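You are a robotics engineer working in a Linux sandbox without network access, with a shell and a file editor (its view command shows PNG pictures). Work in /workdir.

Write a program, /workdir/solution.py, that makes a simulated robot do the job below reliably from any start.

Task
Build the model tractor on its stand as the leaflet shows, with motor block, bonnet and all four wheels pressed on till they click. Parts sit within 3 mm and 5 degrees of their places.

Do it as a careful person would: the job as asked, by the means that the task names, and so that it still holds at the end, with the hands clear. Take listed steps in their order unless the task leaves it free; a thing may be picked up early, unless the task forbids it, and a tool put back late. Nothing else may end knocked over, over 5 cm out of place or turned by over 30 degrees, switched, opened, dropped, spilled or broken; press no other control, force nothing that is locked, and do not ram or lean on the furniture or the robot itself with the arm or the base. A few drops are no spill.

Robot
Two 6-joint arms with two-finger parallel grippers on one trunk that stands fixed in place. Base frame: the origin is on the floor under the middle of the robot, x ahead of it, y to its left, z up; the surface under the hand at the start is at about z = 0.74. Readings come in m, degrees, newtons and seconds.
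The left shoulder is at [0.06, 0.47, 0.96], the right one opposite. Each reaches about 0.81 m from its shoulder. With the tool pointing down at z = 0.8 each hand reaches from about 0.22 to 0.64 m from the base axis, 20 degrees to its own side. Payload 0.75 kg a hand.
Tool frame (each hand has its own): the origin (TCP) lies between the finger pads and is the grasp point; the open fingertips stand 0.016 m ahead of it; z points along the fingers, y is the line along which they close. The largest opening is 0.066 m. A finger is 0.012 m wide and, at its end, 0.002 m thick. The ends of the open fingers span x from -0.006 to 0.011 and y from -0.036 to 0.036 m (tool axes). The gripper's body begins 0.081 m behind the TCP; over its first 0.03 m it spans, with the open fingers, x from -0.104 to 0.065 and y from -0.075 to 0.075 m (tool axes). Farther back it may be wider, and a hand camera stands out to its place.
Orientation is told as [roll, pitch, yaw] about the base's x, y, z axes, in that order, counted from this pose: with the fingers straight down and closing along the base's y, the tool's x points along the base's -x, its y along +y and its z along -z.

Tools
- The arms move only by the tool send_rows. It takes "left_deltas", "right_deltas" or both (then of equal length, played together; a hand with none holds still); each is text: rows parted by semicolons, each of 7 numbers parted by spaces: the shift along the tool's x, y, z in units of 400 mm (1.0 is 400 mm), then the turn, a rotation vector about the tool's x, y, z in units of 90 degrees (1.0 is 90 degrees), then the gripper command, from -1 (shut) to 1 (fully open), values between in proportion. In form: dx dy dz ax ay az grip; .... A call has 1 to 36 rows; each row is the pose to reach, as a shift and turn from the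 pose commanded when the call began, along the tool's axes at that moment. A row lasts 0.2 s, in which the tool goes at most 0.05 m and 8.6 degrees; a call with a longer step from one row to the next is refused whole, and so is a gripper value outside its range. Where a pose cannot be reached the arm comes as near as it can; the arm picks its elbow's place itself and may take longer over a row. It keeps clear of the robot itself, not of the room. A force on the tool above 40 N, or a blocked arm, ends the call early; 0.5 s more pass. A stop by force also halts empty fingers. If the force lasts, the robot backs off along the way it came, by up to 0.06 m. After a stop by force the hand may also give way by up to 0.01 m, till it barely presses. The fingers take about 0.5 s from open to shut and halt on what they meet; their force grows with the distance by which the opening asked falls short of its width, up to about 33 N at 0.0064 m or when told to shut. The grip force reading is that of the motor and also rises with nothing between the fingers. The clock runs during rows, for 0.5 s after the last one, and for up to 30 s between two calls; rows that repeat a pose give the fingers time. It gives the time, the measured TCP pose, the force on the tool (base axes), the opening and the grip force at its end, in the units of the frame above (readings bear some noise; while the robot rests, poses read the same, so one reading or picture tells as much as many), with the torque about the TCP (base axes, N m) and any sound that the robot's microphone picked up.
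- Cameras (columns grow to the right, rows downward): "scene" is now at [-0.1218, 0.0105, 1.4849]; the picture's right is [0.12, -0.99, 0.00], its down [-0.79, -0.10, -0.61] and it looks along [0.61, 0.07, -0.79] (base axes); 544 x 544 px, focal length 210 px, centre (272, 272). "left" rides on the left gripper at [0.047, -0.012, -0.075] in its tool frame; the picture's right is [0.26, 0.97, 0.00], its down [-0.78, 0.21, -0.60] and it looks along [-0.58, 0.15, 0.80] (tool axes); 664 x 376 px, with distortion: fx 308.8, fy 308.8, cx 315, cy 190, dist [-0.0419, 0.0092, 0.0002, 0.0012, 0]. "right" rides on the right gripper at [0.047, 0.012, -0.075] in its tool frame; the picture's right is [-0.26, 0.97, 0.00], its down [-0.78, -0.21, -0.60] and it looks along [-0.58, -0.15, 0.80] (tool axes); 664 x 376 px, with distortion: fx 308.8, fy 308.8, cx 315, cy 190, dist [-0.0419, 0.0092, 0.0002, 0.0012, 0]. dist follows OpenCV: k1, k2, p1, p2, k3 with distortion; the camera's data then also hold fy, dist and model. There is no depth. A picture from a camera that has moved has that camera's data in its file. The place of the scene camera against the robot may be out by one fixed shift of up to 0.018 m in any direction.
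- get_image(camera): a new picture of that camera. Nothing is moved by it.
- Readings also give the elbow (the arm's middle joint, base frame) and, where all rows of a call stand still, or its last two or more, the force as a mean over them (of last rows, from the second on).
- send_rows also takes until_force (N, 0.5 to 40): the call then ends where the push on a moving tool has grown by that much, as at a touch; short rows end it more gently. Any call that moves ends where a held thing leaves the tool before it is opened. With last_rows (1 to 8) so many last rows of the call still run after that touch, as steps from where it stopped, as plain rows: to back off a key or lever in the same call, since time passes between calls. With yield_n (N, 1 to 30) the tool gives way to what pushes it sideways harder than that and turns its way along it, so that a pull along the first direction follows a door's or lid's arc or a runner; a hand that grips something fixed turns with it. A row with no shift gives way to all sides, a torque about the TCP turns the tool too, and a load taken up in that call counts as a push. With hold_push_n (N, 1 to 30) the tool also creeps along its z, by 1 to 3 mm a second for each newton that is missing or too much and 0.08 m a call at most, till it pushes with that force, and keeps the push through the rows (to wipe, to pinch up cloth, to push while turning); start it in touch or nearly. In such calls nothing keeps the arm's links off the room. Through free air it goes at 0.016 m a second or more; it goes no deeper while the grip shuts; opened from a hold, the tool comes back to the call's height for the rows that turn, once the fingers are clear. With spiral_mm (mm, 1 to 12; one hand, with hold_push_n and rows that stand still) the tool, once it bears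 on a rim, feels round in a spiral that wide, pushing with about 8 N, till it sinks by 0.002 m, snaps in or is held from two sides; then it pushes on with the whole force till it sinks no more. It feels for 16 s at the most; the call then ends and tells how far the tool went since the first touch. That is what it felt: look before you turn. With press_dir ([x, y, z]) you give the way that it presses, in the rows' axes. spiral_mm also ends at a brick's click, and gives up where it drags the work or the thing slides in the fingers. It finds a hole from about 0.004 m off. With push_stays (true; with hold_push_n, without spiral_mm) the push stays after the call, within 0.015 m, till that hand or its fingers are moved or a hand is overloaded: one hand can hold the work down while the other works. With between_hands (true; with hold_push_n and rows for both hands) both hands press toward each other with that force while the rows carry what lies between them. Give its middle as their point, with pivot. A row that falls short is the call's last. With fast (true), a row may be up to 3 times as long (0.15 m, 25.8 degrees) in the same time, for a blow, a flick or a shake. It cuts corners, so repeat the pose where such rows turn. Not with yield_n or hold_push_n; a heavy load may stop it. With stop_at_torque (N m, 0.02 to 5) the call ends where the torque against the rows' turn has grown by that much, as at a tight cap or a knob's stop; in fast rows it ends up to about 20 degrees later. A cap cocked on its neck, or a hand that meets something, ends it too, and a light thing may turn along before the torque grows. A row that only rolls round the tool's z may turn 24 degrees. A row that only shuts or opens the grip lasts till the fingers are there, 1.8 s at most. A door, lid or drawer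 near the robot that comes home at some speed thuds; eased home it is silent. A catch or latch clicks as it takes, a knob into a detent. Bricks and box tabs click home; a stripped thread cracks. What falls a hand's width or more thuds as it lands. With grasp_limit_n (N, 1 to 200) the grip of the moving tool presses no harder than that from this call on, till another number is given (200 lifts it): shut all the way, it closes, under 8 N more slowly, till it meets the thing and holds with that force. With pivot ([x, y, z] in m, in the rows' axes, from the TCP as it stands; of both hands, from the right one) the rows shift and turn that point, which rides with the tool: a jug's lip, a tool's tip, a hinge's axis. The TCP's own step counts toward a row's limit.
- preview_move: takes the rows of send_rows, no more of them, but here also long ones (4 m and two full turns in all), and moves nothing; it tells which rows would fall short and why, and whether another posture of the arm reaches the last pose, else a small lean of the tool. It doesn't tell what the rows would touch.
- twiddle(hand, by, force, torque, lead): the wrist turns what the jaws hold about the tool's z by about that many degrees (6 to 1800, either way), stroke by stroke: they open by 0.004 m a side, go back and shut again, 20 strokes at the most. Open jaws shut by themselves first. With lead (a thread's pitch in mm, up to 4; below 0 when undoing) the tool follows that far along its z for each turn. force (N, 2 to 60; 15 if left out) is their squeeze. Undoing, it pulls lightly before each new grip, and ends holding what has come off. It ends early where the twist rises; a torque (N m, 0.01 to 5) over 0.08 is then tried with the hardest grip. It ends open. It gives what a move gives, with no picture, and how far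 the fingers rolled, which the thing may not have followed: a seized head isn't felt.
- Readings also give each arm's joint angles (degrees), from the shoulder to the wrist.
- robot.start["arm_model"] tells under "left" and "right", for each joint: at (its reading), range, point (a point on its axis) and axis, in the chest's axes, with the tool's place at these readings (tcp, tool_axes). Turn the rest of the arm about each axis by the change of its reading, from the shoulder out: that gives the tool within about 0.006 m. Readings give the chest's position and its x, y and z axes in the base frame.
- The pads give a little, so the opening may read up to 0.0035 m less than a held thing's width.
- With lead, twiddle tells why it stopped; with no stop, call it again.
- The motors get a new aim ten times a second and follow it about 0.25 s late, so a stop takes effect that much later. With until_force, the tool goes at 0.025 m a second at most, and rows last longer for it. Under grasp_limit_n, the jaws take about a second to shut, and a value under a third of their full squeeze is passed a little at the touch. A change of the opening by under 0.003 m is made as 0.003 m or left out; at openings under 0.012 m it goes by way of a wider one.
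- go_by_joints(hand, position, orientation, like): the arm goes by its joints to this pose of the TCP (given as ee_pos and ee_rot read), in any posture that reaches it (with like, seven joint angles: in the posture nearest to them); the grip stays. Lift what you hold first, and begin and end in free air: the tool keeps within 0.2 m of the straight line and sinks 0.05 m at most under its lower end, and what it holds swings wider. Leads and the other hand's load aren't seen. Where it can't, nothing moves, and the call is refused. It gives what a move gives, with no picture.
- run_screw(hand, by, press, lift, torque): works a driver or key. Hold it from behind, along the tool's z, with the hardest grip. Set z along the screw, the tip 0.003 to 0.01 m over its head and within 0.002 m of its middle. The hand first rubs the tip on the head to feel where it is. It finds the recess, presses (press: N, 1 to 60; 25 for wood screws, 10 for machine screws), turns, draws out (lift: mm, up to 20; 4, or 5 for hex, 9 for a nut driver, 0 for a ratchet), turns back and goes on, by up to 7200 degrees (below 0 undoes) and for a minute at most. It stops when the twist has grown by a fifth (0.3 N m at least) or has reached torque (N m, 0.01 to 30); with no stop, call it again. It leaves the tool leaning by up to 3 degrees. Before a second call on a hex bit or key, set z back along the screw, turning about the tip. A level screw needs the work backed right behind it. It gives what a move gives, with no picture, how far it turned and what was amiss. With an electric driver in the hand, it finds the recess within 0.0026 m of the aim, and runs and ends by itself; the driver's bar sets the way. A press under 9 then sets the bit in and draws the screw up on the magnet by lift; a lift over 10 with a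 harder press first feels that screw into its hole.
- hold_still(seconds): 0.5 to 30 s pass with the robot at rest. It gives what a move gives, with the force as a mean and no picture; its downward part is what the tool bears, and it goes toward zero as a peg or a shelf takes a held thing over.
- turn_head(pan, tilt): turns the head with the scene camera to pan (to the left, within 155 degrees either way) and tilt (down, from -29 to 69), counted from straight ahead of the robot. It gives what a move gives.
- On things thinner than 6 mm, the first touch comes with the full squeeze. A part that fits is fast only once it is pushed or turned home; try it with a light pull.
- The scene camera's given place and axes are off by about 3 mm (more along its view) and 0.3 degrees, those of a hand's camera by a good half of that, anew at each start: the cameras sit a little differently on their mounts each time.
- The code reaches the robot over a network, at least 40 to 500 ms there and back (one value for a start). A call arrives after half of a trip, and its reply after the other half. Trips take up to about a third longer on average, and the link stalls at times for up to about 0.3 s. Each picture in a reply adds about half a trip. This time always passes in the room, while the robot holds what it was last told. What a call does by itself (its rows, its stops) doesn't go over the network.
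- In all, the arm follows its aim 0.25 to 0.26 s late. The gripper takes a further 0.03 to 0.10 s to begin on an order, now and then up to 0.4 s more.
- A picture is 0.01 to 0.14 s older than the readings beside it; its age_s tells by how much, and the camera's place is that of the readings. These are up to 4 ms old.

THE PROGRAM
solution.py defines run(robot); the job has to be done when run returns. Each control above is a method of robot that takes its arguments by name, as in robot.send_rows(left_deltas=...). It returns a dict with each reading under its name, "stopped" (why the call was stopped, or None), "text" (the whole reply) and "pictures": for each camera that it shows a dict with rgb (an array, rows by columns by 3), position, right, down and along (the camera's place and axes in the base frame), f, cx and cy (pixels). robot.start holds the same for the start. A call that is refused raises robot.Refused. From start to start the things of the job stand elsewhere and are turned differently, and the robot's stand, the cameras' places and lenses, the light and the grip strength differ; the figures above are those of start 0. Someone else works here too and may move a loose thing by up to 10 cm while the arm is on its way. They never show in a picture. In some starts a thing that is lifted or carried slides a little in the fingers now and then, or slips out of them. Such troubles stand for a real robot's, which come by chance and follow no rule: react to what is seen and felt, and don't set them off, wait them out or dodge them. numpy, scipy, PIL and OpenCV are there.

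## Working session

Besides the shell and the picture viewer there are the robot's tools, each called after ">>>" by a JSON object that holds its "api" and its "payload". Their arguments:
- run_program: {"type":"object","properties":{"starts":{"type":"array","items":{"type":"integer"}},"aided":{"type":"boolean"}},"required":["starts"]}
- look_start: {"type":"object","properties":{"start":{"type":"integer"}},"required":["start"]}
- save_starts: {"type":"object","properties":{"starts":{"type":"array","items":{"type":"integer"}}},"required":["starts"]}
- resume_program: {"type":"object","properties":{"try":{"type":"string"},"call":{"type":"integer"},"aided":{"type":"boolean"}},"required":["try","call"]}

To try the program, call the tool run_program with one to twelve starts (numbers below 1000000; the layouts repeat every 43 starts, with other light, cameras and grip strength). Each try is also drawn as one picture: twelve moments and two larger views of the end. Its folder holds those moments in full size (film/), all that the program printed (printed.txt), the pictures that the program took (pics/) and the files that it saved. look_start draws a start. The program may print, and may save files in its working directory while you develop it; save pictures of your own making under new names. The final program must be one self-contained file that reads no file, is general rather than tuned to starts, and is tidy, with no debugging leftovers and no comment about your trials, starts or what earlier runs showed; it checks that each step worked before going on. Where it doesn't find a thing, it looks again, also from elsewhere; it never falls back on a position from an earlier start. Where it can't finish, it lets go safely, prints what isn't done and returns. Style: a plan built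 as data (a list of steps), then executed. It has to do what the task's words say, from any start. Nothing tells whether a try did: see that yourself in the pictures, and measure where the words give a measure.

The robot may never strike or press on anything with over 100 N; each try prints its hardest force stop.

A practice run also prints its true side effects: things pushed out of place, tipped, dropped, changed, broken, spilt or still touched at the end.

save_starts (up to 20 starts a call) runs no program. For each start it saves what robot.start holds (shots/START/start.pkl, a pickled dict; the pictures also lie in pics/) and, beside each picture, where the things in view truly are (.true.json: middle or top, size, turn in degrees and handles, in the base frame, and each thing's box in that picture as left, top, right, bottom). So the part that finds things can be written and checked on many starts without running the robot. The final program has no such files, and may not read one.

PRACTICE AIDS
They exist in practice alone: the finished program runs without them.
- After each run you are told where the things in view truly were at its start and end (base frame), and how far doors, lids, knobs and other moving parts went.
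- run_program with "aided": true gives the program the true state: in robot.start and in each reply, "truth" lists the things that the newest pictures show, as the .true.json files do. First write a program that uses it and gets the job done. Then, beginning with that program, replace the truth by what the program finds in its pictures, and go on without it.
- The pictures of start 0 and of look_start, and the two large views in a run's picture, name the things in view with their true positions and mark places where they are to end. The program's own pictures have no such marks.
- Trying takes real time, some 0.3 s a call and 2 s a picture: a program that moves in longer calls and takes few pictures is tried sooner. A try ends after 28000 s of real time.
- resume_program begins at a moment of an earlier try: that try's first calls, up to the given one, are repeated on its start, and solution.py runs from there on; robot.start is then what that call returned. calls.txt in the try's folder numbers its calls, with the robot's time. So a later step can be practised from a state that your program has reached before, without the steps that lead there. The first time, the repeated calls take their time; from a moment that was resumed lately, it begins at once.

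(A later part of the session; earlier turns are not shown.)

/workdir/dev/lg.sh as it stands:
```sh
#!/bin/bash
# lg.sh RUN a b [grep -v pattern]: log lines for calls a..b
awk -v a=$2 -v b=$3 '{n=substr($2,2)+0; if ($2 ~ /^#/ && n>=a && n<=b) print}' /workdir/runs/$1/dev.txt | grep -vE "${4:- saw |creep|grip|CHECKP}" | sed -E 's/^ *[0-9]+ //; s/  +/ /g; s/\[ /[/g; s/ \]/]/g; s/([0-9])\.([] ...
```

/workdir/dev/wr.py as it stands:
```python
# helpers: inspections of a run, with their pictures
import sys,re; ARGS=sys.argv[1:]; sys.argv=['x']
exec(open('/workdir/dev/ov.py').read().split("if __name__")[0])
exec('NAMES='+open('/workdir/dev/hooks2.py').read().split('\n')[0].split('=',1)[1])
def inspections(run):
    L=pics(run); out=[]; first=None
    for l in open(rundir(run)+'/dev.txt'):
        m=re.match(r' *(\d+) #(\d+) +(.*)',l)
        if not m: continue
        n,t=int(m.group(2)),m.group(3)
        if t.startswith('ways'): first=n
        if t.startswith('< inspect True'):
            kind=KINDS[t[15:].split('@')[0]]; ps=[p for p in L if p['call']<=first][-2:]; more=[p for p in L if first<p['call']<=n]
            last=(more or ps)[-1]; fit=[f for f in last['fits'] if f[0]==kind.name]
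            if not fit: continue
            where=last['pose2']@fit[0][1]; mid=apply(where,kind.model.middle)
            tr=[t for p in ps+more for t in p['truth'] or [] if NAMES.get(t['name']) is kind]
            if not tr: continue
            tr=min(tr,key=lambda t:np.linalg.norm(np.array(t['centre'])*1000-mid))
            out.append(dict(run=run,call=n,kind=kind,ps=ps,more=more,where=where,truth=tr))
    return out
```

```bash
cd /workdir; cat src/k_build.py src/l_plan.py
```

```text
# ---------------------------------------------------------------- building


class Fitting:
    """A held part at its place on the tractor. Heights count from that place, out along the pegs."""

    def __init__(self, bench, part, place):
        self.bench, self.rig, self.part, self.place = bench, bench.rig, part, place
        self.arm, self.helper = part.parent, bench.rig.other(part.parent)
        self.tip, self.clicks_before, self.braced = part.kind.travel, bench.rig.clicks, False

    @property
    def where(self):
        return self.bench.chassis.pose @ self.place

    @property
    def way(self):
        return self.where[:3, 2]

    @property
    def offset(self):
        return inverse(self.where) @ self.part.pose

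    @property
    def height(self):
        return self.offset[2, 3]

    @property
    def astray(self):
        return np.linalg.norm(self.offset[:2, 3])

    @property
    def engaged(self):
        return self.height < self.tip - 3.5

    @property
    def workable(self):
        """Whether the hand can take the part to its place as it holds it now."""
        tool = self.tool_at(0)
        return self.arm.spare(tool) > -4 and self.bench.space(self.part).room(hand_model(round(self.arm.gap)), tool) > -3

    @property
    def clicked(self):
        return self.rig.clicks > self.clicks_before

    def tool_at(self, height):
        return self.where @ shift(z=height) @ inverse(self.part.local)

    def watch(self):
        """Measures the part and the chassis from the hand that holds it. True if the chassis was seen."""
        picture = self.rig.picture(self.arm)
        self.bench.watch_load(self.arm, picture)
        return self.bench.watch_chassis(self.arm, picture, self.part)

    def witness(self):
        """Measures both from the other hand; it looks at a wheel's inner face."""
        bench, point = self.bench, self.where[:3, 3] + self.way * 15
        azimuth = wrap(heading(swing(X, self.way)) - bearing(self.helper, point)) if self.part.kind in WHEELS else 0.0
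        seen = False
        with suppress(Trouble):
            picture = bench.look(self.helper, point, 190, azimuth=azimuth, lean=27)
            self.part.loosen(spread(0.7, 0.7), self.part.level)
            seen = (bench.watch_chassis(self.helper, picture, self.part)
                    and bench.measure(self.helper, picture, self.part, others=[bench.chassis]))
        bench.park(self.helper)
        return seen

    def push(self, newtons, radius=0.0):
        """Pushes along the pegs, circling meanwhile round the present spot."""
        steps = circle(radius * np.linspace(0.3, 1.7, 17).clip(0, 1), 17, 2) @ self.where[:3, :3].T if radius else []
        self.bench.lean_on(self.arm, -self.way * newtons, self.part.local[:3, 3], steps)

    def land(self):
        """Lowers the part from just over the pegs, again if it comes down beside them. False if something is in its way."""
        for clearances in ((18, 11, 4), (9, 4), (9, 4)):
            for clearance in clearances:
                self.bench.creep(self.arm, self.tool_at(self.tip + clearance))
            if self.height > self.tip + 11 or self.astray > 7:
                return False
            self.bench.move(self.arm, [self.tool_at(self.tip - 0.5)], 3.0)
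            self.push(5)
            if self.engaged or self.astray < 2.2:
                break
        return True

    def engage(self):
        """Lands the part and, if it sits on top of the pegs, feels round. True if it has gone on.
        The steering wheel gets only the gentle search, for the dash under it could tip."""
        if not self.land():
            return False
        if not self.engaged:
            self.push(5, 2.0)
        if not self.engaged and self.astray < 3 and self.part.kind is not STEERING_WHEEL:
            self.bench.feel_round(self.arm, -self.way, self.part.local[:3, 3])
            if self.braced:
                self.bear_down()
        self.bench.chassis.loosen(spread((1, 1, 0), (0, 0, 0.5)), self.bench.chassis.pose)
        return -7 < self.height <= self.tip - 3 and self.astray < 6

    def slide_on(self):
        """True if the part has gone all the way down, or as far as its catch."""
        for newtons, radius in ((4, 0.0), (6, 1.5), (8, 2.5)):
            if not self.clicked and (newtons < 5 or self.height > 2.5):
                self.push(newtons, radius)
        self.relax()
        self.watch()
        return self.clicked or (self.height < (5.5 if self.part.kind.clicks else 4) and self.astray < 5)

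    def relax(self):
        self.bench.move(self.arm, [self.arm.pose], 4.0)

    def brace_poses(self):
        """Where the other hand's shut fingertips can hold the stand's plate down, across from a wheel; the best first."""
        chassis, (x, y) = self.bench.chassis, self.place[:2, 3]
        tools, costs = [], []
        for along in (0, 25, -25, 50, -50, 75, -75):
            spot = apply(chassis.pose, (np.clip(x + along, -92, 92), -np.sign(y) * 52, 8))
            for turned in itertools.product(range(0, 360, 30), (0, 15, 30, 45), range(0, 360, 45)):
                tools.append(shift(*spot) @ pointing(*turned) @ shift(*-FINGERTIP))
                costs.append(0.3 * abs(along) + max(0, self.bench.ground.front + 10 - spot[0]))
        costs, space = costs + strain(self.helper, np.array(tools), 0.01), self.bench.space(None, self.arm)
        for index in np.argsort(costs)[:np.isfinite(costs).sum()]:
            lifted = moved(tools[index], Z * 10)
            if all(space.room(hand_model(0), lifted @ shift(z=-back)) > 7 for back in (0, 30, 70)):
                yield tools[index]

    def bear_down(self):
        helper = self.helper
        self.rig.resync(helper)
        self.bench.drive(helper, [helper.orders_for([helper.joints])[-1] + helper.sag(self.way * 4 - Z * 18, FINGERTIP)], 6.0)

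    @contextmanager
    def stand_held(self):
        """A wheel is pressed on from the side, so meanwhile the other hand keeps the stand from sliding."""
        bench, helper = self.bench, self.helper
        self.rig.grip(helper, 0)
        for tool in itertools.islice(self.brace_poses(), 0, 40, 5):
            near = moved(tool, Z * 12) @ shift(z=-16)
            if bench.route(helper, near)[1] < 5:
                break
        else:
            yield
            return
        bench.travel(helper, near)
        bench.creep(helper, moved(tool, Z * 10))
        bench.move(helper, [moved(tool, -Z * 2)], 4.0)
        self.bear_down()
        self.braced = True
        try:
            bench.chassis.loosen(spread((1, 1, 0), (0, 0, 0.5)), bench.chassis.pose)
            self.watch()
            yield
        finally:
            self.braced = False
            bench.move(helper, [helper.pose, moved(tool, Z * 10), near], 8.0)

    def press_home(self):
        """Pushes harder and harder till the part clicks."""
        start = self.height
        for newtons in (9, 12, 15, 18, 21, 24, 27):
            if not self.clicked and self.height > start - 6:
                self.push(newtons)
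        self.relax()
        return self.clicked

    def draw_back(self):
        """Takes the part straight off the pegs."""
        self.bench.move(self.arm, [moved(self.arm.pose, self.way * max(0, self.tip + 20 - self.height))], 5.0)
        self.rig.resync(self.arm)
        self.arm.anchor()

    def attempt(self):
        """True if the part has been put on; otherwise it is over the pegs again. Wheels are pressed home later."""
        with self.stand_held() if self.part.kind in WHEELS else nullcontext():
            done = self.engage() and self.slide_on() and (self.part.kind not in PRESSED_AT_ONCE or self.press_home())
            if not done and not self.clicked:
                self.draw_back()
        return done or self.clicked

    def carry_out(self):
        self.bench.park(self.helper)
        self.bench.travel(self.arm, self.tool_at(self.tip + 25))
        for attempt in range(4):
            seen = self.watch()
            if attempt or not seen or self.part.kind is REAR_WHEEL:
                seen = self.witness() or seen
            if not seen:
                self.bench.refind_chassis([self.helper], park=False)
                self.bench.park(self.helper)
                self.watch()
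            if not self.workable:
                raise Trouble(f'the {self.part.kind.name} has slid in the fingers')
            if self.attempt():
                return
        self.part.doubts.append(np.eye(4))
        raise Trouble(f'the {self.part.kind.name} does not go on')


@dataclass
class Bearing:
    """How a hand bears on a wheel's hub: its pose on the chassis, its opening and the point of the touch in the tool."""
    arm: Arm
    wheel: Thing
    cost: float = 1000.0
    tool: np.ndarray = None
    opening: float = 0.0
    point: np.ndarray = None


class Squeeze:
    """Both hands press a pair of wheels home with their fingertips; the pushes cancel, so that the stand stays.
    Where there is room, a fingertip bears on either side of the hub, which keeps the wheel from cocking."""

    def __init__(self, bench, wheels):
        self.bench, self.rig, self.wheels = bench, bench.rig, wheels

    def out(self, wheel):
        return (self.bench.chassis.pose @ wheel.place)[:3, 2]

    def hub(self, wheel):
        """Where a fingertip meets the middle of a wheel that stands at its catch."""
        return apply(self.bench.chassis.pose @ wheel.place, Z * (2 * wheel.model.middle[2] + 3.5))

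    def bearing_on(self, arm, wheel):
        """The best way for an arm to bear on a wheel's hub."""
        hub, out, space = self.hub(wheel), self.out(wheel), self.bench.space(None)
        bearings = []
        for aside, lean, roll in itertools.product(range(-60, 61, 15), (30, 40, 50, 60), range(0, 360, 45)):
            along = pointing(heading(swing(X, -out)) + aside, lean)[:3, 2]
            turned = closing_along(unit(np.cross(out, along)), along) @ turn(Z, roll)
            point = FINGERTIP + X * np.clip(-15 * out @ turned[:3, 0], -5, 5)
            tool, square = shift(*hub) @ turned @ shift(*-point), roll % 180 == 0
            cost = float(strain(arm, tool, 0)) + 0.4 * abs(aside) + abs(lean - 48) + 30 * (not square)
            bearings.append(Bearing(arm, wheel, cost, tool, 16 * square, point))
        for bearing in sorted(bearings, key=lambda bearing: bearing.cost):
            if np.isfinite(bearing.cost) and all(
                    space.room(hand_model(bearing.opening), moved(bearing.tool, out * mm) @ shift(z=-back)) > least
                    for mm, back, least in ((3, 0, 3), (12, 0, 8), (20, 20, 8))):
                return replace(bearing, tool=inverse(self.bench.chassis.pose) @ bearing.tool)
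        return Bearing(arm, wheel)

    def best_bearings(self):
        return min(([self.bearing_on(arm, wheel) for arm, wheel in zip(self.bench.arms, wheels)]
                    for wheels in itertools.permutations(self.wheels)), key=lambda pair: pair[0].cost + pair[1].cost)

    def touch(self, bearing):
        """Brings the fingertips onto the hub."""
        def tool_at(mm):
            return self.bench.chassis.pose @ moved(bearing.tool, bearing.wheel.place[:3, 2] * mm)

        arm = bearing.arm
        self.rig.grip(arm, bearing.opening)
        self.bench.travel(arm, tool_at(20) @ shift(z=-12))
        self.bench.watch_chassis(arm, self.rig.picture(arm))
        for mm in (14, 9, 4):
            self.bench.creep(arm, tool_at(mm))
        self.bench.move(arm, [tool_at(-1.5)], 4.0)

    def press(self, bearings):
        """Pushes harder and harder till both wheels have clicked."""
        rests = {bearing.arm: bearing.arm.orders_for([bearing.arm.joints])[-1] for bearing in bearings}
        sags = {bearing.arm: bearing.arm.sag(-self.out(bearing.wheel), bearing.point) for bearing in bearings}
        for newtons in range(6, 31, 3):
            before = self.rig.clicks
            stopped = self.rig.command_together({arm: rests[arm] + newtons * sags[arm] for arm in rests})
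            for wheel in [wheel for wheel in self.wheels if not wheel.caught][:self.rig.clicks - before]:
                wheel.caught = True
            if stopped or all(wheel.caught for wheel in self.wheels):
                break
        if not stopped:
            self.rig.command_together({arm: rests[arm] - 4 * sags[arm] for arm in rests})

    def carry_out(self):
        for bearing in self.best_bearings():
            if bearing.tool is None:
                self.bench.make_room(self.hub(bearing.wheel) + self.out(bearing.wheel) * 60, list(map(self.hub, self.wheels)))
        bearings = self.best_bearings()
        if any(bearing.tool is None for bearing in bearings):
            raise Trouble('the hands cannot reach both hubs')
        for bearing in bearings:
            self.touch(bearing)
        self.press(bearings)
        for bearing in bearings:
            self.bench.move(bearing.arm, [moved(bearing.arm.pose, self.out(bearing.wheel) * 20) @ shift(z=-12)], 8.0)


class Builder(Handler):
    """The steps of the job. built: the place of each part that has been put on, as the part is turned."""

    def __init__(self, robot, kinds):
        super().__init__(robot, kinds)
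        self.built = {}

    def take_stock(self):
        for arm in self.arms:
            self.calibrate(arm)
        pictures = self.overview()
        for picture in pictures:
            self.ground.add(picture)
        self.floor, self.far = self.ground.heights(), self.ground.front + 385
        self.survey(pictures)

    @staticmethod
    def beyond_plate(where, points):
        """How far points of the table lie outside the plate of a stand at this pose."""
        return (abs((points - where[:2, 3]) @ where[:2, :2]) - (105, 62)).max(-1)

    def stand_goal(self):
        """Where the stand should be: clear of the boards and the table's edge, with the awkward places in a hand's reach
        and the middle of the tractor in that of both."""
        stand, nearest = self.chassis, max(342.0, self.ground.front + 72)
        obstacles = np.vstack([CELLS[self.ground.boards], self.space(stand).points[:, :2]])
        awkward = [[shift(90, 0, 80) @ pointing(0, 8, roll) for roll in (0, 180)],
                   *([shift(-61, 27 * side, 90) @ pointing(90 * side, 15) @ shift(*-FINGERTIP)] for side in SIDES)]
        middle = np.array([shift(25, 0, 130) @ pointing(0, lean, roll) for lean in (-15, 0, 15) for roll in (0, 180)])

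        def clearance(where):
            return self.beyond_plate(where, obstacles).min(initial=20)

        def cost(step):
            where = moved(stand.pose, step)
            spares = [max(arm.spare(where @ np.array(tools)).max() for arm in self.arms) for tools in awkward]
            room = min(clearance(moved(stand.pose, step * share)) for share in (0.25, 0.5, 0.75, 1))
            return (sum(1.5 * max(0, 17 - spare) for spare in spares) + 0.3 * max(0, self.ground.front + 85 - where[0, 3])
                    + sum(np.clip(12 - arm.spare(where @ middle).max(), 0, 25) for arm in self.arms)
                    + 0.2 * abs(where[0, 3] - 352) + 0.15 * abs(where[1, 3]) + 0.05 * abs(step[1])
                    + 3 * max(0, min(6, clearance(stand.pose)) - room) + 10 * step.any())

        steps = itertools.product(np.minimum(0, nearest + np.arange(0, 25, 6) - stand.pose[0, 3]), range(-80, 81, 10), [0])
        return moved(stand.pose, min(np.array([(0, 0, 0), *steps]), key=cost))

    def draw_stand(self):
        """Slides the stand over the table to where the hands can work on all of the tractor."""
        stand, goal = self.chassis, self.stand_goal()
        step = (goal - stand.pose)[:3, 3]
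        if not step.any():
            return
        planner = self.planner(stand, goal)
        hold = planner.first_pick(stand.pose)
        if hold.arm is None:
            raise Trouble('there is no way to take hold of the stand')
        arm, newtons = hold.arm, 6.0
        self.ground.clear(self.beyond_plate(stand.pose, CELLS) < 8)
        self.pick(stand, hold)
        for _ in range(30):
            left = (goal - stand.pose)[:3, 3] @ unit(step)
            if left < 10:
                break
            aim = moved(goal @ inverse(stand.local), -unit(step) * max(0.4 * left, left - 22))
            self.drive(arm, [arm.orders_for([arm.angles(aim)])[-1] + arm.sag(unit(step) * newtons + Z * 4, FINGERTIP)], 8.0)
            newtons = np.clip(newtons + 0.25 * (aim - arm.pose)[:3, 3] @ unit(step), 0, 18)
        self.move(arm, [arm.pose], 14.0)
        self.let_go(arm, stand)
        self.refind_chassis(self.arms)
        if apart(stand.pose, goal)[0] > 30:
            raise Trouble('the stand did not follow the hand')

    def watch_chassis(self, arm, picture, *in_front):
        self.chassis.loosen(spread((0.2, 0.2, 0), (0, 0, 0.1)), self.chassis.pose)
        return self.measure(arm, picture.without(in_front), self.chassis, spans=(10, 6, 4, 3, 2, 2), least=0.2)

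    def mount(self, part, place):
        """Notes that a part is on its place, or with None that it is not."""
        part.place = place
        fitted = [solid.at(part.place) for part in self.parts if part.place is not None for solid in part.model.solids]
        self.chassis.model = Model(CHASSIS.model.solids + fitted)

    def pictures_of(self, point, arm):
        """Pictures of a point on the tractor, one after the other, at first from where this hand is."""
        if arm:
            yield arm, self.rig.picture(arm)
        nearer = self.nearer_arm(point)
        for arm, roll in ((nearer, 0), (self.rig.other(nearer), 0), (nearer, 90 * nearer.side)):
            self.park(self.rig.other(arm))
            yield arm, self.look(arm, point, 165, lean=12, roll=roll)

    def sits(self, part, place, arm=None):
        """Whether pictures show a part on its place. If not, the part is left with the pose that they show."""
        shifts = [shift(z=4), shift(z=8)] + [turn(Z, 180)] * (part.kind.turns == 1)
        shifts += [shift(z=4) @ turn(axis, 20) for axis in (X, -X, Y, -Y) if not part.kind.clicks]
        astray, slack = 0, 6.0 if part.kind in WHEELS else 2.5
        for arm, picture in self.pictures_of(apply(self.chassis.pose @ place, part.model.middle), arm):
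            where = self.chassis.pose @ place
            part.restart(self.chassis, place, spread((0.5, 0.5, 1.5), 1.5), where)
            if self.watch_chassis(arm, picture, part) and self.measure(
                    arm, picture, part, [where @ step for step in shifts], least=0.2, others=[self.chassis]):
                offset = inverse(place) @ part.local
                if (np.linalg.norm(offset[:3, 3]) < slack and angle(offset[:3, 2], Z) < 2 * slack
                        and part.kind.alike(offset, np.eye(4), 30)):
                    return True
                astray += 1
                if astray == 2:
                    return False
        part.hand_to(None)
        return False

    def put_on(self, part, place):
        """Puts a loose part on its place, and gives that place as the part has been turned."""
        hold = self.fetch(part, place)
        place = inverse(self.chassis.pose) @ hold.where
        fitting = Fitting(self, part, place)
        try:
            fitting.carry_out()
        except Trouble:
            if part.parent is hold.arm:
                part.shunned.append(hold.grasp)
            if part.parent is hold.arm or np.linalg.norm((part.pose - hold.where)[:2, 3]) > 15:
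                raise
        part.caught = fitting.clicked
        self.let_go(hold.arm, part)
        if not part.caught and (not self.sits(part, place, hold.arm) or part.kind in PRESSED_AT_ONCE):
            raise Trouble(f'the {part.kind.name} does not sit on its place')
        return place

    def install(self, part, place):
        """Puts a part on its place. If that fails, the part is set down to be taken afresh."""
        try:
            self.built[part] = self.put_on(part, place)
        except Trouble:
            part.failures += 1
            with suppress(Trouble):
                if part.parent in self.arms:
                    self.set_aside(part, self.planner(part, self.chassis.pose @ place))
            raise
        self.mount(part, self.built[part])

    def fit(self, kind, place):
        """Takes the nearest loose part of this kind and puts it on its place.
        If it has been tried there in vain, the parts next to that place are checked first."""
        part = min((part for part in self.parts if part.kind is kind and part not in self.built),
                   key=lambda part: np.linalg.norm(part.middle - apply(self.chassis.pose, place[:3, 3])))
        if part.shunned:
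            self.check_built(lambda other: apart(other, place)[0] < 45)
        self.install(part, place)

    def press_wheels(self, kind):
        """Presses the pair of wheels of this kind home."""
        wheels = [part for part in self.parts if part.kind is kind]
        if not all(wheel.caught for wheel in wheels):
            Squeeze(self, wheels).carry_out()
            self.refind_chassis(self.arms[:1])
        if not all(wheel.caught for wheel in wheels):
            raise Trouble('not both wheels have clicked')

    def check_built(self, concerns=lambda place: True):
        """Looks once more at the parts that are not held by a catch, and puts back any that has come off its place."""
        for part, place in list(self.built.items()):
            if not part.kind.clicks and concerns(place):
                self.mount(part, None)
                if part.parent is self.chassis and self.sits(part, place):
                    self.mount(part, place)
                else:
                    self.install(part, place)

    def recover(self):
        """Frees the hands after trouble, and makes sure of the chassis."""
        for arm in self.arms:
            part = self.load(arm)
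            if part is self.chassis:
                self.let_go(arm, part)
            elif part:
                self.put(part, part.source)
            self.back_off(arm)
        if self.chassis.found:
            self.refind_chassis([self.nearer_arm(self.chassis.middle)])

    def carry_out(self, step):
        """True if the step was done, in however many attempts."""
        for _ in range(ATTEMPTS):
            try:
                step.action(self, *step.details)
                return True
            except Trouble as trouble:
                print(f'{step.name}: {trouble}')
                with suppress(Trouble):
                    self.recover()
        return False

    def withdraw(self):
        for arm in self.arms:
            with suppress(Trouble):
                self.park(arm)


# ---------------------------------------------------------------- the plan

ATTEMPTS = 5


@dataclass
class Step:
    name: str
    action: callable
    details: tuple = ()


def fit(kind, place, side=''):
    """The step that puts one part on its place, which is given in the tractor's axes."""
    return Step(f'fit the {side}{kind.name}', Builder.fit, (kind, place))


ON_DASH, ON_BONNET = shift(-20.0, 0, 80.2), shift(32.4, 0, 96.0)

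PLAN = [
    Step('find the chassis and the parts', Builder.take_stock),
    Step('draw the stand within reach', Builder.draw_stand),
    fit(MOTOR, shift(23.0, 0, 66.0)),
    fit(GRILLE, shift(64.3, 0, 66.0)),
    fit(DASH, ON_DASH),
    fit(BONNET, ON_BONNET),
    fit(REAR_WHEEL, shift(-61.0, 38.0, 66.0) @ turn(X, -90), 'left '),
    fit(REAR_WHEEL, shift(-61.0, -38.0, 66.0) @ turn(X, 90), 'right '),
    Step('press the rear wheels home', Builder.press_wheels, (REAR_WHEEL,)),
    fit(FRONT_WHEEL, shift(58.3, 36.0, 48.0) @ turn(X, -90), 'left '),
    fit(FRONT_WHEEL, shift(58.3, -36.0, 48.0) @ turn(X, 90), 'right '),
    Step('press the front wheels home', Builder.press_wheels, (FRONT_WHEEL,)),
    fit(BALLAST, shift(87.7, 0, 56.0)),
    fit(SEAT, shift(-61.2, 0, 80.2)),
    fit(MUDGUARD, shift(-61.0, 24.5, 80.2), 'left '),
    fit(MUDGUARD, shift(-61.0, -24.5, 80.2) @ turn(Z, 180), 'right '),
    fit(ROLL_BAR, shift(-86.3, 0, 80.2)),
    fit(STEERING_WHEEL, ON_DASH @ COLUMN),
    fit(AIR_CLEANER, ON_BONNET @ shift(-15.8, -4.8, 14)),
    fit(EXHAUST, ON_BONNET @ shift(18.7, 4.8, 14)),
    Step('check the whole tractor', Builder.check_built),
]


def run(robot):
    builder = Builder(robot, [step.details[0] for step in PLAN if step.action is Builder.fit])
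    undone = list(itertools.dropwhile(builder.carry_out, PLAN))
    builder.withdraw()
    print('Not done: ' + ', '.join(step.name for step in undone) if undone else 'The tractor is built.')
```

```bash
cd /workdir; dev/lg.sh 019_start86 60 120 'CHECKP' | head -50; echo; dev/lg.sh 019_start106 60 100 'CHECKP' | head -40
```

```text
#60 saw r chassis 0.39 616 [0.6 1.5 -0] [-0.3 -0 -0]
#61 creep [-1.8 -1.8 -5.2] 0.7
#62 creep [-1 1 2.3] 0.3
#64 grip 0 gap 25.9 27.1
#64 < pick chassis@[416 -11 784] tilt0 yaw-180
#70 grip 42 gap 41.9 0.1
#74 saw l chassis 0.47 826 [-3.2 -0.6 -0.1] [0.1 0 -0.7]
#76 grip 66.0 gap 65.9 0.1
#78 saw r chassis 0.44 859 [0.5 -0.2 -0.4] [-0 -0 0.1]
#78 < refind_chassis
#78 ===== 2 fit the motor block
#83 ways 3389/0.35 1377/0.32 629/0.16 559/0.17
#83 saw l motor block 0.35 258 [-0.3 -0.2 -0] [0.2 0.1 -0.1]
#83 < inspect True motor block@[509 281 763] tilt90 yaw-19 TRUE[4 -5 -0] tilt90 yaw163
#83 < pick NOHOLD
#83 TROUBLE fit the motor block: there is no way to take the motor block
#86 saw r chassis 0.42 838 [0.2 0.3 -0.5] [0 -0 0.1]
#86 < refind_chassis
#91 ways 4532/0.42 2064/0.35 1138/0.22 1022/0.19
#91 saw l motor block 0.44 268 [0.3 -0.5 -0.4] [0.8 0.1 0]
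#91 < inspect True motor block@[509 281 764] tilt88 yaw-19 TRUE[4 -5 -1] tilt90 yaw163
#91 < pick NOHOLD
#91 TROUBLE fit the motor block: there is no way to take the motor block
#94 saw r chassis 0.44 848 [-0 0.1 -0.2] [0 -0 -0]
#94 < refind_chassis
#99 ways 2715/0.28 1527/0.32 645/0.13 619/0.15
#99 saw l motor block 0.34 249 [0.1 -0.3 0.1] [0 -0.1 -0.1]
#99 < inspect True motor block@[508 281 763] tilt89 yaw-19 TRUE[5 -5 -0] tilt90 yaw163
#99 < pick NOHOLD
#99 TROUBLE fit the motor block: there is no way to take the motor block
#102 saw r chassis 0.43 848 [0.1 0.1 -0.3] [0 0 -0]
#102 < refind_chassis
#107 ways 4361/0.40 2054/0.36 1113/0.22 1038/0.18
#107 saw l motor block 0.43 270 [0.3 -0.5 -0.4] [0.8 -0.1 0.1]
#107 < inspect True motor block@[509 281 764] tilt88 yaw-19 TRUE[4 -5 -1] tilt90 yaw163
#107 < pick NOHOLD
#107 TROUBLE fit the motor block: there is no way to take the motor block
#110 saw r chassis 0.44 831 [-0.2 0.2 -0.3] [0 -0 0]
#110 < refind_chassis
#115 ways 2719/0.27 1246/0.23 622/0.12 586/0.17
#115 saw l motor block 0.35 243 [0 -0.1 0.1] [-0.1 -0.1 -0.1]
#115 < inspect True motor block@[508 281 763] tilt89 yaw-19 TRUE[5 -5 -0] tilt90 yaw163
#115 < pick NOHOLD
#115 TROUBLE fit the motor block: there is no way to take the motor block
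#118 saw r chassis 0.43 835 [0.3 0.1 -0.3] [0 -0 -0.1]
#118 < refind_chassis
#118 FAILED fit the motor block
#119 END ['fit the motor block']
#119 real 1415.11 cpu 279.97

#60 saw r chassis 0.43 759 [-0.2 0.5 0.6] [0.5 0.1 -0.1]
#61 creep [1.3 -0.6 -1] 0.3
#62 creep [0.2 -0.4 0.1] 0.1
#64 grip 0 gap 25.7 32.6
#64 < pick chassis@[483 -43 784] tilt1 yaw177
#73 grip 42 gap 41.8 0.1
#77 saw l chassis 0.45 862 [-4.7 1.5 0.1] [0 -0.1 -0.2]
#79 grip 66.0 gap 65.8 0.0
#81 saw r chassis 0.43 823 [-0.1 -1.1 -0.8] [0.1 0 -0]
#81 < refind_chassis
#81 ===== 2 fit the motor block
#86 ways 6211/0.51 3338/0.37 1435/0.23 1244/0.19
#86 saw l motor block 0.45 264 [0.1 0 -0] [0.1 -0.1 -0]
#86 < inspect True motor block@[621 238 756] tilt121 yaw131 TRUE[-2 3 -1] tilt122 yaw-49
#86 < pick NOHOLD
#86 TROUBLE fit the motor block: there is no way to take the motor block
#88 saw l chassis 0.46 841 [0.4 0.2 -0.2] [-0 -0.1 0.1]
#88 < refind_chassis
#92 ways 5763/0.49 2620/0.30 1755/0.29 1470/0.21
#92 saw l motor block 0.55 229 [-0.2 0.1 0.2] [-0.5 0.2 0.2]
#92 < inspect True motor block@[622 238 755] tilt121 yaw131 TRUE[-3 3 -0] tilt122 yaw-49
#92 < pick NOHOLD
#92 TROUBLE fit the motor block: there is no way to take the motor block
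#94 saw l chassis 0.45 856 [0.5 0 0.1] [-0 -0.1 -0]
#94 < refind_chassis
#98 ways 6232/0.52 3318/0.37 1383/0.22 1159/0.25
#98 saw l motor block 0.46 259 [0.1 -0.1 0.1] [0.2 -0.1 -0.1]
#98 < inspect True motor block@[621 238 756] tilt121 yaw131 TRUE[-2 3 -1] tilt122 yaw-49
#98 < pick NOHOLD
#98 TROUBLE fit the motor block: there is no way to take the motor block
#100 saw l chassis 0.46 852 [-0 -0.3 -0.4] [-0.1 -0.1 -0]
#100 < refind_chassis
```

```bash
cd /workdir; cat dev/sv.py; cat dev/hooks.py; grep -h "inspect True motor" runs/019_start*/dev.txt | cut -c1-150 | head -30; ls runs/019_start86
```

```text
# survey dataset helpers
exec(open('/workdir/dev/wr.py').read())
def survey_set(run):
    L=pics(run); n=None
    for l in open(rundir(run)+'/dev.txt'):
        if '< survey' in l: n=int(l.split('#')[1].split()[0]); break
    ps=[p for p in L if p['call']<=n]; ov=ps[-14:]
    ch=[p for p in ps if any(f[0]=='chassis' for f in p['fits'])][-1]; chassis=ch['pose2']@[f for f in ch['fits'] if f[0]=='chassis'][-1][1]
    truth={}
    for p in ps:
        for t in p['truth'] or []:
            k=NAMES.get(t['name']); c=np.array(t['centre'])*1000
            if k and k is not CHASSIS and not any(np.linalg.norm(c-x['c'])<25 for x in truth.setdefault(k,[])): truth[k].append(dict(t,c=c))
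    P=[]
    for p in ov:
        q=mk(p); q.block(CHASSIS.model.without_plate,chassis); q.block(hand_model(round(p['other'][1])),p['other'][0]); q.call=p['call']; P.append(q)
    g=Ground()
    for q in P: g.add(q)
    return P,truth,g,chassis
RUNS=sorted(os.path.basename(d) for d in glob.glob(D+'runs/01[567]_start*') if os.path.exists(d+'/log.pkl'))
def restore(run,call):
    class U(pickle.Unpickler):
        def persistent_load(s,k): return None if k=='robot' else globals()[k]
        def find_class(s,m,n): return globals()[n] if n in globals() and not m.startswith(('numpy','scipy','builtins','copyreg','functools')) else super().find_class(m,n)
    return U(open(D+f'runs/{run}/ck_{call}.pkl','rb')).load()
def blocked_set(run,skip=('grille','exhaust')):
    P,truth,g,ch=survey_set(run)
    b=restore(run,min(int(f.split('ck_')[1][:-4]) for f in glob.glob(D+f'runs/{run}/ck_*')))
    for part in b.parts:
        if part.found and part.kind.name not in skip:
            for q in P: q.block(part.kind.model,part.pose)
    return P,truth,g,b
def mosaic(P,h=BOARD+8):
    acc=np.zeros((*CELLS.shape[:2],3),np.float32); n=np.zeros(CELLS.shape[:2],np.float32)
    for q in P:
        px,sh=from_above(q,h); acc+=q.sample(px)/q.white*170*sh[...,None]; n+=sh
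    return (acc/(n[...,None]+1e-3)).clip(0,255).astype(np.uint8)
def cached(run):
    ds,truth,front,floor,boards=pickle.load(open(f'/tmp/sv_{run}.pkl','rb')); P=[]
    for d in ds:
        q=Picture.__new__(Picture); q.__dict__.update(d); q.rgb=q.rgb.astype(np.float32); q.blocked=q.blocked.astype(np.float32); P.append(q)
    return P,{KINDS[k]:v for k,v in truth.items()},front,floor
def true_pose(kind,t): return kind.standing(turn(Z,t['yaw']-90),*t['c'][:2],t['c'][2]-kind.model.middle[2])


# ================================================================ dev hooks
import builtins, pickle, time, os, sys, traceback, copy, glob
np.set_printoptions(precision=2, suppress=True, linewidth=170)
LOG = dict(calls=[], pics=[], fits=[], marks=[], base=0)
_out = open('dev.txt', 'w', buffering=1)
def ncall(): return LOG['base'] + len(LOG['calls'])
def say(*a):
    builtins.print('%4.0f #%d' % (LOG.get('t', 0), ncall()), *[np.round(x, 2) if isinstance(x, float) else x for x in a], file=_out)
class Proxy:
    def __init__(s, r): s.r = r; s.start = r.start; s.Refused = r.Refused; s.truth = {}; s.all_truth = []
    def __getattr__(s, name):
        def call(**kw):
            rep = getattr(s.r, name)(**kw)
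            LOG['calls'].append((name, kw, {k: v for k, v in rep.items() if k != 'pictures'}))
            LOG['t'] = rep.get('time_s', LOG.get('t', 0))
            if name != 'get_image': LOG['last'] = LOG['calls'][-1][2]
            if rep.get('truth') is not None: s.truth = rep['truth']; s.all_truth += list(s.truth)
            extra = [l for l in rep['text'].split('\n') if l.strip() and not l.startswith(('left_', 'right_', 'left joints', 'right joints', 'chest', 'time_s', 'head pan', 'stops so far'))]
            if extra and name != 'get_image': say('   >>', ' | '.join(extra)[:400])
            if name == 'get_image': LOG['pics'].append(dict(pic={k: v for k, v in rep['pictures'][kw['camera']].items() if k != 'rgb'}, cam=kw['camera'], truth=rep.get('truth'), call=ncall(), fits=[]))
            return rep
        return call
_develop = Rig.develop
def develop(self, arm, picture):
    _develop(self, arm, picture)
    if LOG['pics']: LOG['pics'][-1].update(pose=picture.pose, white=picture.white, gap=arm.gap, mount=arm.camera.local, read=arm.read, tool=arm.pose, other=(self.other(arm).pose, self.other(arm).gap))
    picture.number = len(LOG['pics']) - 1
    return picture
Rig.develop = develop
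_absorb = Belief.absorb
def absorb(self, viewer, frame, fit):
    exp, cov, _ = self.relation(viewer, frame); name = frame.kind.name if hasattr(frame, 'kind') else 'fingers'
    c = shift(*frame.model.middle) if hasattr(frame, 'model') else np.eye(4)
    d = untwist(inverse(exp @ c) @ fit.in_camera @ c)
    _absorb(self, viewer, frame, fit)
    if not fit.edges: return
    LOG['pics'][-1]['fits'].append((name, fit.in_camera, fit.support)); LOG['pics'][-1]['pose2'] = viewer.pose
    say('  saw', viewer.parent.name[0], name, fit.support, fit.edges, d[:3].round(1), np.degrees(d[3:]).round(1))
Belief.absorb = absorb
class Pk(pickle.Pickler):
    def persistent_id(s, o):
        if isinstance(o, Proxy): return 'robot'
        if isinstance(o, type) and globals().get(o.__name__) is o and o.__module__ == Rig.__module__: return o.__name__
        if isinstance(o, Kind): return next(k for k, v in globals().items() if v is o)
def checkpoint(state, tag):
    Pk(open(f'ck_{ncall()}.pkl', 'wb')).dump(state); say('CHECKPOINT', tag, ncall())
def restore(robot, run, call):
    class U(pickle.Unpickler):
        def persistent_load(s, k): return robot if k == 'robot' else globals()[k]
    LOG['base'] = call
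    return U(open(f'/workdir/runs/{run}/ck_{call}.pkl', 'rb')).load()
def guarded(fn):
    def run(robot):
        t = time.time(); c = time.process_time()
        try: fn(Proxy(robot))
        except Exception: say(traceback.format_exc()); builtins.print('EXC', traceback.format_exc()[-80:])
        finally:
            pickle.dump(LOG, open('log.pkl', 'wb')); say('real', time.time() - t, 'cpu', time.process_time() - c)
    return run
 168 #83 < inspect True motor block@[573. 296. 758.] tilt91 yaw172 TRUE[ 4. -0. -1.] tilt91 yaw-90 cpu6.7
 216 #103 < inspect True motor block@[490. 301. 763.] tilt90 yaw-60 TRUE[ 4. -1. -0.] tilt90 yaw119 cpu7.1
 266 #122 < inspect True motor block@[492. 301. 768.] tilt1 yaw120 TRUE[6. 0. 0.] tilt0 yaw120 cpu8.2
 187 #86 < inspect True motor block@[621. 238. 756.] tilt121 yaw131 TRUE[-2.  3. -1.] tilt122 yaw-49 cpu8.6
 218 #92 < inspect True motor block@[622. 238. 755.] tilt121 yaw131 TRUE[-3.  3. -0.] tilt122 yaw-49 cpu8.0
 247 #98 < inspect True motor block@[621. 238. 756.] tilt121 yaw131 TRUE[-2.  3. -1.] tilt122 yaw-49 cpu8.0
 276 #104 < inspect True motor block@[622. 238. 755.] tilt121 yaw131 TRUE[-3.  3. -0.] tilt122 yaw-49 cpu7.8
 304 #110 < inspect True motor block@[622. 238. 755.] tilt121 yaw131 TRUE[-3.  3. -0.] tilt122 yaw-49 cpu7.5
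 185 #84 < inspect True motor block@[605. 188. 764.] tilt80 yaw-32 TRUE[ 4. -1. -1.] tilt79 yaw-86 cpu7.5
 231 #104 < inspect True motor block@[566. 153. 763.] tilt90 yaw-80 TRUE[ 3. -1. -0.] tilt90 yaw103 cpu6.3
 303 #128 < inspect True motor block@[313. 399. 759.] tilt1 yaw-0 TRUE[ 0. -2. -0.] tilt0 yaw0 cpu8.1
 140 #61 < inspect True motor block@[564. 217. 755.] tilt124 yaw95 TRUE[ 3. -1. -0.] tilt124 yaw-84 cpu8.2
 195 #80 < inspect True motor block@[497. 245. 763.] tilt91 yaw140 TRUE[ 5. -1. -0.] tilt90 yaw-40 cpu8.1
 251 #99 < inspect True motor block@[498. 246. 768.] tilt0 yaw120 TRUE[ 5. -1.  0.] tilt0 yaw120 cpu8.0
 177 #84 < inspect True motor block@[651. 167. 763.] tilt91 yaw18 TRUE[-3.  3. -0.] tilt90 yaw-106 cpu6.9
 229 #104 < inspect True motor block@[473. 126. 763.] tilt91 yaw-20 TRUE[-3.  1. -0.] tilt90 yaw157 cpu7.7
 288 #124 < inspect True motor block@[ 555. -358.  769.] tilt1 yaw80 TRUE[-0.  5. -1.] tilt0 yaw80 cpu8.7
 168 #80 < inspect True motor block@[642. 304. 754.] tilt90 yaw-115 TRUE[-0.  2. -0.] tilt90 yaw65 cpu7.5
 216 #99 < inspect True motor block@[389. 200. 763.] tilt91 yaw1 TRUE[ 1. -0. -0.] tilt90 yaw179 cpu7.3
 269 #119 < inspect True motor block@[392. 201. 768.] tilt1 yaw40 TRUE[-1.  0.  0.] tilt0 yaw40 cpu7.3
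 182 #86 < inspect True motor block@[650. 247. 762.] tilt90 yaw116 TRUE[-3.  2. -8.] tilt90 yaw-64 cpu8.3
 236 #106 < inspect True motor block@[376. 150. 765.] tilt89 yaw-180 TRUE[ 1. -2. -2.] tilt90 yaw0 cpu7.8
 290 #125 < inspect True motor block@[580. 269. 769.] tilt1 yaw140 TRUE[ 2.  1. -1.] tilt0 yaw139 cpu7.9
 177 #83 < inspect True motor block@[509. 281. 763.] tilt90 yaw-19 TRUE[ 4. -5. -0.] tilt90 yaw163 cpu8.3
 211 #91 < inspect True motor block@[509. 281. 764.] tilt88 yaw-19 TRUE[ 4. -5. -1.] tilt90 yaw163 cpu8.3
 244 #99 < inspect True motor block@[508. 281. 763.] tilt89 yaw-19 TRUE[ 5. -5. -0.] tilt90 yaw163 cpu8.2
 276 #107 < inspect True motor block@[509. 281. 764.] tilt88 yaw-19 TRUE[ 4. -5. -1.] tilt90 yaw163 cpu7.9
 308 #115 < inspect True motor block@[508. 281. 763.] tilt89 yaw-19 TRUE[ 5. -5. -0.] tilt90 yaw163 cpu8.1
 208 #85 < inspect True motor block@[586. 246. 764.] tilt89 yaw-61 TRUE[ 1. -3. -1.] tilt90 yaw-169 cpu7.3
 268 #104 < inspect True motor block@[553. 202. 768.] tilt1 yaw119 TRUE[ 2. -1. -0.] tilt0 yaw119 cpu7.9
calls.txt
ck_57.pkl
ck_78.pkl
dev.txt
film
film.png
log.pkl
pics
printed.txt
solution.py
```

```bash
cd /workdir; cat src/h_search.py; cat dev/ov.py
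```

```text
# ---------------------------------------------------------------- finding the parts


def from_above(picture, height):
    """The pixel of each cell of the table at this height, and which cells the picture shows."""
    points = apply(inverse(picture.pose), np.dstack([CELLS, np.full(CELLS.shape[:2], height)]))
    pixels = picture.project(points)
    distance = np.linalg.norm(points, axis=2)
    shown = picture.shows(pixels, distance + 150) & (points[..., 2] > 0.6 * distance) & (distance < 450)
    shown &= picture.pose[2, 3] - height > 0.5 * distance
    return np.where(shown[..., None], pixels, 0).astype(np.float32), shown


def blurred(image, sigma):
    return cv2.GaussianBlur(image.astype(np.float32), (0, 0), sigma)


def corner_strength(picture):
    """High where sharp edges of several directions lie close together, as on a part and not on a shadow or a rim."""
    field = edge_field(np.log(picture.rgb + 40), 0.2) * cv2.erode(np.isinf(picture.blocked).astype(np.float32), np.ones((7, 7)))[..., None]
    strength = np.linalg.norm(field, axis=2)
    return blurred(strength ** 2, 9) - np.linalg.norm(blurred(field * strength[..., None], 9), axis=2)


class Ground:
    """The table from above: where it is bare, where the boards lie, and where a part may be set down."""

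    def __init__(self):
        self.seen, self.bare, self.wood, self.plain = np.zeros((4, *CELLS.shape[:2]), np.float32)

    def add(self, picture):
        pixels, shown = from_above(picture, (TABLE + BOARD) / 2)
        tones = picture.tones(picture.sample(pixels))
        bare, wood = (likeness(cv2.blur(tones, (2, 2)), COLOUR_NAMES.index(name)) > 0.12 for name in ('table', 'wood'))
        even = abs(tones[..., 0] - cv2.medianBlur(tones[..., 0], 5)) < 0.1
        for tally, cells in ((self.seen, True), (self.bare, bare), (self.wood, wood), (self.plain, (bare | wood) & even)):
            tally += shown & cells

    def clear(self, cells):
        """Notes that these cells are bare."""
        self.seen[cells] = self.bare[cells] = self.plain[cells] = 1

    def most(self, tally, share=0.5):
        return (tally > share * self.seen).astype(np.uint8)

    @property
    def front(self):
        """The x of the table's near edge."""
        share = (self.bare + self.wood).sum(1) / (self.seen.sum(1) + 30)
        return CELLS[np.argmax(np.convolve(share > 0.5, np.ones(5))[4:] == 5), 0, 0] + CELL

    @property
    def boards(self):
        """The cells that the boards cover, with their rims."""
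        wood = cv2.morphologyEx(self.most(self.wood), cv2.MORPH_OPEN, np.ones((7, 7)))
        outlines = cv2.findContours(wood, cv2.RETR_EXTERNAL, cv2.CHAIN_APPROX_SIMPLE)[0]
        boards = np.zeros_like(wood)
        for outline in sorted(outlines, key=cv2.contourArea)[-2:]:
            cv2.fillConvexPoly(boards, np.rint(cv2.boxPoints(cv2.minAreaRect(outline))).astype(np.int32), 1)
        return cv2.dilate(boards, None) > 0

    def heights(self):
        """How low a hand may go over each cell. It stays high over the far corners, which are no part of the job."""
        boards = self.boards
        across = CELLS[0, boards.any(0), 1]
        outside = (CELLS[..., 1] > across.max(initial=300) + 20) | (CELLS[..., 1] < across.min(initial=-300) - 60)
        return np.where(outside & (CELLS[..., 0] > self.front + 255), TABLE + 100, np.where(boards, BOARD, TABLE))

    def level_room(self):
        """For each cell, how far the plain ground of one height reaches round it."""
        plain = self.most(self.plain, 0.6) & (CELLS[..., 0] > self.front) & (self.heights() < TABLE + 50)
        boards = self.boards
        levels = (~boards, cv2.erode(boards.astype(np.uint8), np.ones((7, 7))))
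        return sum(cv2.distanceTransform(plain & level, cv2.DIST_L2, 5) for level in levels) * CELL


def candidates(pictures, kind, front, count):
    """Places on the table where a small thing with the colours of this kind shows in all views, the likeliest first."""
    colour, corners, seen = np.zeros((3, *CELLS.shape[:2]), np.float32)
    for picture in pictures:
        pixels, shown = from_above(picture, BOARD + kind.showing)
        shown &= CELLS[..., 0] > front
        colour[shown] += colour_evidence(picture.tones(picture.sample(pixels)[shown]))[:, kind.model.main_colour].clip(0)
        if kind.model.main_colour == CREAM:
            colour += 10 * (cv2.remap(picture.relief, pixels, None, cv2.INTER_LINEAR) - 0.1).clip(0) * shown
        corners += np.sqrt(cv2.remap(corner_strength(picture), pixels, None, cv2.INTER_LINEAR).clip(0)) * shown
        seen += shown
    colour, corners = (blurred(tally / (seen + 0.3), 2.5) for tally in (colour, corners))
    colour, corners = ((tally - blurred(tally, 12)).clip(0) for tally in (colour, corners))
    strength = corners * (colour + 0.05) * np.interp(CELLS[..., 0], front + np.array([370, 440]), (1, 0))
    peaks = np.argwhere((strength == cv2.dilate(strength, np.ones((15, 15)))) & (strength > 1e-4))
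    return [np.r_[CELLS[tuple(peak)], BOARD + 8] for peak in sorted(peaks, key=lambda peak: -strength[tuple(peak)])[:count]]


def best_views(pictures, point, reach, count):
    """The pictures that show most of a ball round the point, from nearest."""
    ball = point + reach * unit(np.array(list(itertools.product((-1, 0, 1), (-1, 0, 1), (0, 1))), float))

    def worth(picture):
        seen = apply(inverse(picture.pose), ball)
        distance = np.linalg.norm(point - picture.pose[:3, 3])
        return (picture.shows(picture.project(seen), distance + 150) & (seen[:, 2] > 0)).mean() ** 3 * 250 / distance

    return [picture for picture in sorted(pictures, key=worth)[::-1][:count] if worth(picture) > 0.08]


def socket_contrast(picture, kind, where):
    """By how much, in the logarithm of brightness, the sockets are darker than what is round them."""
    slips = np.array(list(itertools.product((-2, -1, 0, 1, 2), (-2, -1, 0, 1, 2), [0])))
    middles = slips[:, None] + np.array(kind.sockets)
    patches = middles[:, :, None, None] + np.vstack([0 * X, circle(4.6, 4)])[:, None] + circle(1.2, 8)
    rgb = picture.sample(picture.pixels_of(apply(where, patches.reshape(-1, 8, 3))))
    middle, *around = np.log(np.median(rgb.mean(2), axis=1) + 10).reshape(patches.shape[:3]).T
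    return (np.percentile(around, 10, axis=0) - middle).mean(0).max()


def groove_contrast(picture, where):
    """How strongly the brightness of the ballast's socket face varies with the pitch of its plates."""
    along = np.arange(-30, 30) * BALLAST_PITCH / 12
    lines = np.array([[(x, y, 0) for y in along] for x in (-5.5, -4.5, 4.5, 5.5)])
    profiles = np.log(picture.sample(picture.pixels_of(apply(where, lines))).mean(2) + 10)
    waves = np.exp(2j * np.pi * np.outer(along / BALLAST_PITCH, (1, 2)))
    return np.linalg.norm(abs(profiles @ waves).mean(0)) / 30


def socket_evidence(picture, kind, where):
    """Above zero if the face with the sockets, where it is turned to the camera, looks as it should: with dark spots,
    or in the ballast without the grooves that its other faces have."""
    facing = -unit(apply(inverse(where), picture.pose[:3, 3]))[2]
    if facing < 0.3 or not kind.sockets:
        return 0.0
    if kind is BALLAST:
        return min(1, 4 * facing - 1) * np.clip(6 * np.log(0.048 / (groove_contrast(picture, where) + 1e-4)), -2, 2)
    return min(1, 4 * facing - 1) * np.clip(socket_contrast(picture, kind, where) / 0.07 - 1, -1, 1)


@dataclass
class Sighting:
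    """A pose that may explain some pictures, and the share of its edges that they show."""
    score: float
    pose: np.ndarray
    support: float = 0.0

    @property
    def clarity(self):
        return self.score * self.support


def ranked(sightings):
    return sorted(sightings, key=lambda sighting: -sighting.score)


class Search:
    """Seeks how a part of one kind lies near a point, in the two pictures that show that place best."""

    def __init__(self, pictures, kind, point):
        self.kind, self.model, self.point = kind, kind.model, point
        self.pictures = best_views(pictures, point, self.model.reach, 2)
        self.windows = [Window(picture, apply(inverse(picture.pose), point), 1.3 * self.model.reach + 25,
                               max(1.4, self.model.reach / 15)) for picture in self.pictures]

    def slid(self, where):
        """Slides a pose to its best place in each picture, and puts it where those lines of sight meet."""
        middle = apply(where, self.model.middle)
        lowest = apply(where, self.model.extremes)[:, 2].min()
        weight, pull, scores = np.outer(Z, Z) * 0.08, Z * 0.08 * (middle[2] - lowest + BOARD - 4), []
        for picture, window in zip(self.pictures, self.windows):
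            score, in_camera = window.match(self.model, inverse(picture.pose) @ where)
            sight = picture.pose[:3, :3] @ unit(apply(in_camera, self.model.middle))
            across = np.eye(3) - np.outer(sight, sight)
            weight, pull, scores = weight + across, pull + across @ picture.pose[:3, 3], scores + [score]
        return Sighting(np.mean(scores), moved(where, np.linalg.solve(weight, pull) - middle))

    def climbed(self, sighting):
        sighting = self.slid(sighting.pose)
        for degrees, axis in itertools.product((18, 11, 6), np.eye(3)):
            middle = shift(*apply(sighting.pose, self.model.middle))
            turned = [middle @ turn(axis, side * degrees) @ inverse(middle) @ sighting.pose for side in SIDES]
            sighting = ranked([sighting, *map(self.slid, turned)])[0]
        return sighting

    def polished(self, where):
        """Fits a pose to the edges, and tells how well it then explains the pictures."""
        model, (main, *rest) = self.model, self.pictures
        loose, slack = (adjoint(shift(*model.middle)) @ spread(*by) @ adjoint(shift(*model.middle)).T for by in ((5, 12), (1, 1)))
        where = main.pose @ fit_edges(main, model, inverse(main.pose) @ where, loose, (8, 6, 5, 4, 3), more_pictures=rest).in_camera
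        fits = [fit_edges(picture, model, inverse(picture.pose) @ where, slack, (3, 2)) for picture in self.pictures]
        scores = [Window(picture, apply(fit.in_camera, model.middle), model.reach + 5, max(0.8, model.reach / 30))
                  .match(model, fit.in_camera, slide=False)[0] for picture, fit in zip(self.pictures, fits)]
        support = sum(fit.support * fit.edges for fit in fits) / max(1, sum(fit.edges for fit in fits))
        sockets = sum(socket_evidence(picture, self.kind, picture.pose @ fit.in_camera) for picture, fit in zip(self.pictures, fits))
        upright = 1.1 if where[2, 2] > 0.85 and self.kind not in WHEELS else 1.0
        sunk = max(0, TABLE - 5 - apply(where, model.extremes)[:, 2].min())
        return Sighting(np.mean(scores) * (0.3 + support) * upright * (1 + 0.2 * sockets) / (1 + (sunk / 12) ** 2), where, support)

    def guesses(self, count):
        """The best few of the poses in which the part can rest, turned all ways, and the best upright one."""
        turns = [turn(Z, yaw) @ lying for lying, _ in self.kind.rests for yaw in range(0, 360, 20)] if self.pictures else []
        tries = ranked(self.slid(self.kind.standing(turned, *self.point[:2], BOARD)) for turned in self.kind.unlike(turns, 10))
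        distinct = self.kind.unlike([guess.pose for guess in tries], 35)[:count]
        distinct += [guess.pose for guess in tries if guess.pose[2, 2] > 0.85 and self.kind not in WHEELS][:1]
        return [guess for guess in tries if any(guess.pose is where for where in distinct)]

    def refined(self, guesses):
        climbs = ranked(map(self.climbed, guesses))
        return ranked(self.polished(guess.pose) for guess in climbs[:3] + guesses)[0]

    def right_way_round(self, sighting):
        """Compares all the ways in which the part could fill much the same space. The best comes first."""
        for _ in range(3):
            ways = ranked([sighting] + [self.polished(sighting.pose @ flip) for flip in self.kind.flips])
            if ways[0].score < 1.05 * sighting.score:
                break
            sighting = ways[0]
        distinct = self.kind.unlike([way.pose for way in ways], 30)
        return [way for way in ways if any(way.pose is where for where in distinct)]
# ov.py RUN 'calls' cols width [raw]
import sys; sys.path.insert(0,'/workdir/dev')
from lib import *
exec(src()); np.set_printoptions(precision=1,suppress=True,linewidth=170)
KINDS={k.name:k for k in [CHASSIS,*EASIEST_FIRST]}
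def rundir(run): return glob.glob(D+f'runs/{run}')[0]
def pics(run):
    L=loadlog(run)['pics']; fs=sorted((f for f in glob.glob(rundir(run)+'/pics/*.png') if not os.path.basename(f).startswith('000') and 'scene' not in f),key=lambda f:int(os.path.basename(f).split('_')[0]))
    for p,f in zip(L,fs[-len(L):]): p['file']=f
    return L
def mk(p):
    f=p['file']
    P=Picture(dict(p['pic'],rgb=cv2.imread(f)[...,::-1].copy())); P.pose=p.get('pose2',p['pose']); P.white=p['white']; P.block(finger_model(round(p['gap'],1)),P.pose@inverse(p['mount'])); P.truth=p["truth"]; P.restore_red(); return P
def model_of(name,fitted):
    m=KINDS[name].model
    return Model(m.solids+[s.at(pl) for n,pl in fitted for s in KINDS[n].model.solids]) if fitted else m
def overlay(P,items,k=2):
    im=cv2.resize((255*(P.rgb[...,::-1].clip(0,255)/255)**.7).astype(np.uint8),None,fx=k,fy=k,interpolation=cv2.INTER_CUBIC)
    for model,inc,col in items:
        e=visible_edges(P,model,inc,spacing=3.5)
        for q in P.project(apply(inc,e.points)): cv2.circle(im,tuple(np.rint(((q+.5)*k-.5)*8).astype(int).tolist()),8,col,-1,cv2.LINE_AA,3)
    return im
if __name__=='__main__':
    run=sys.argv[1]; L={p['call']:p for p in pics(run)}; ims=[]
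    for c in eval(sys.argv[2]):
        if c not in L: continue
        p=L[c]; P=mk(p)
        items=[] if len(sys.argv)>5 else [(model_of(n,f),after,((0,255,0) if n=='chassis' else (255,0,255)) if r else (0,0,255)) for n,before,after,r,f in p.get('tried',[])]
        ims.append(lab(overlay(P,items)[::-1,::-1].copy(),f"{c} {p['cam']}"))
    sheet(ims,int(sys.argv[3]),int(sys.argv[4]))
```

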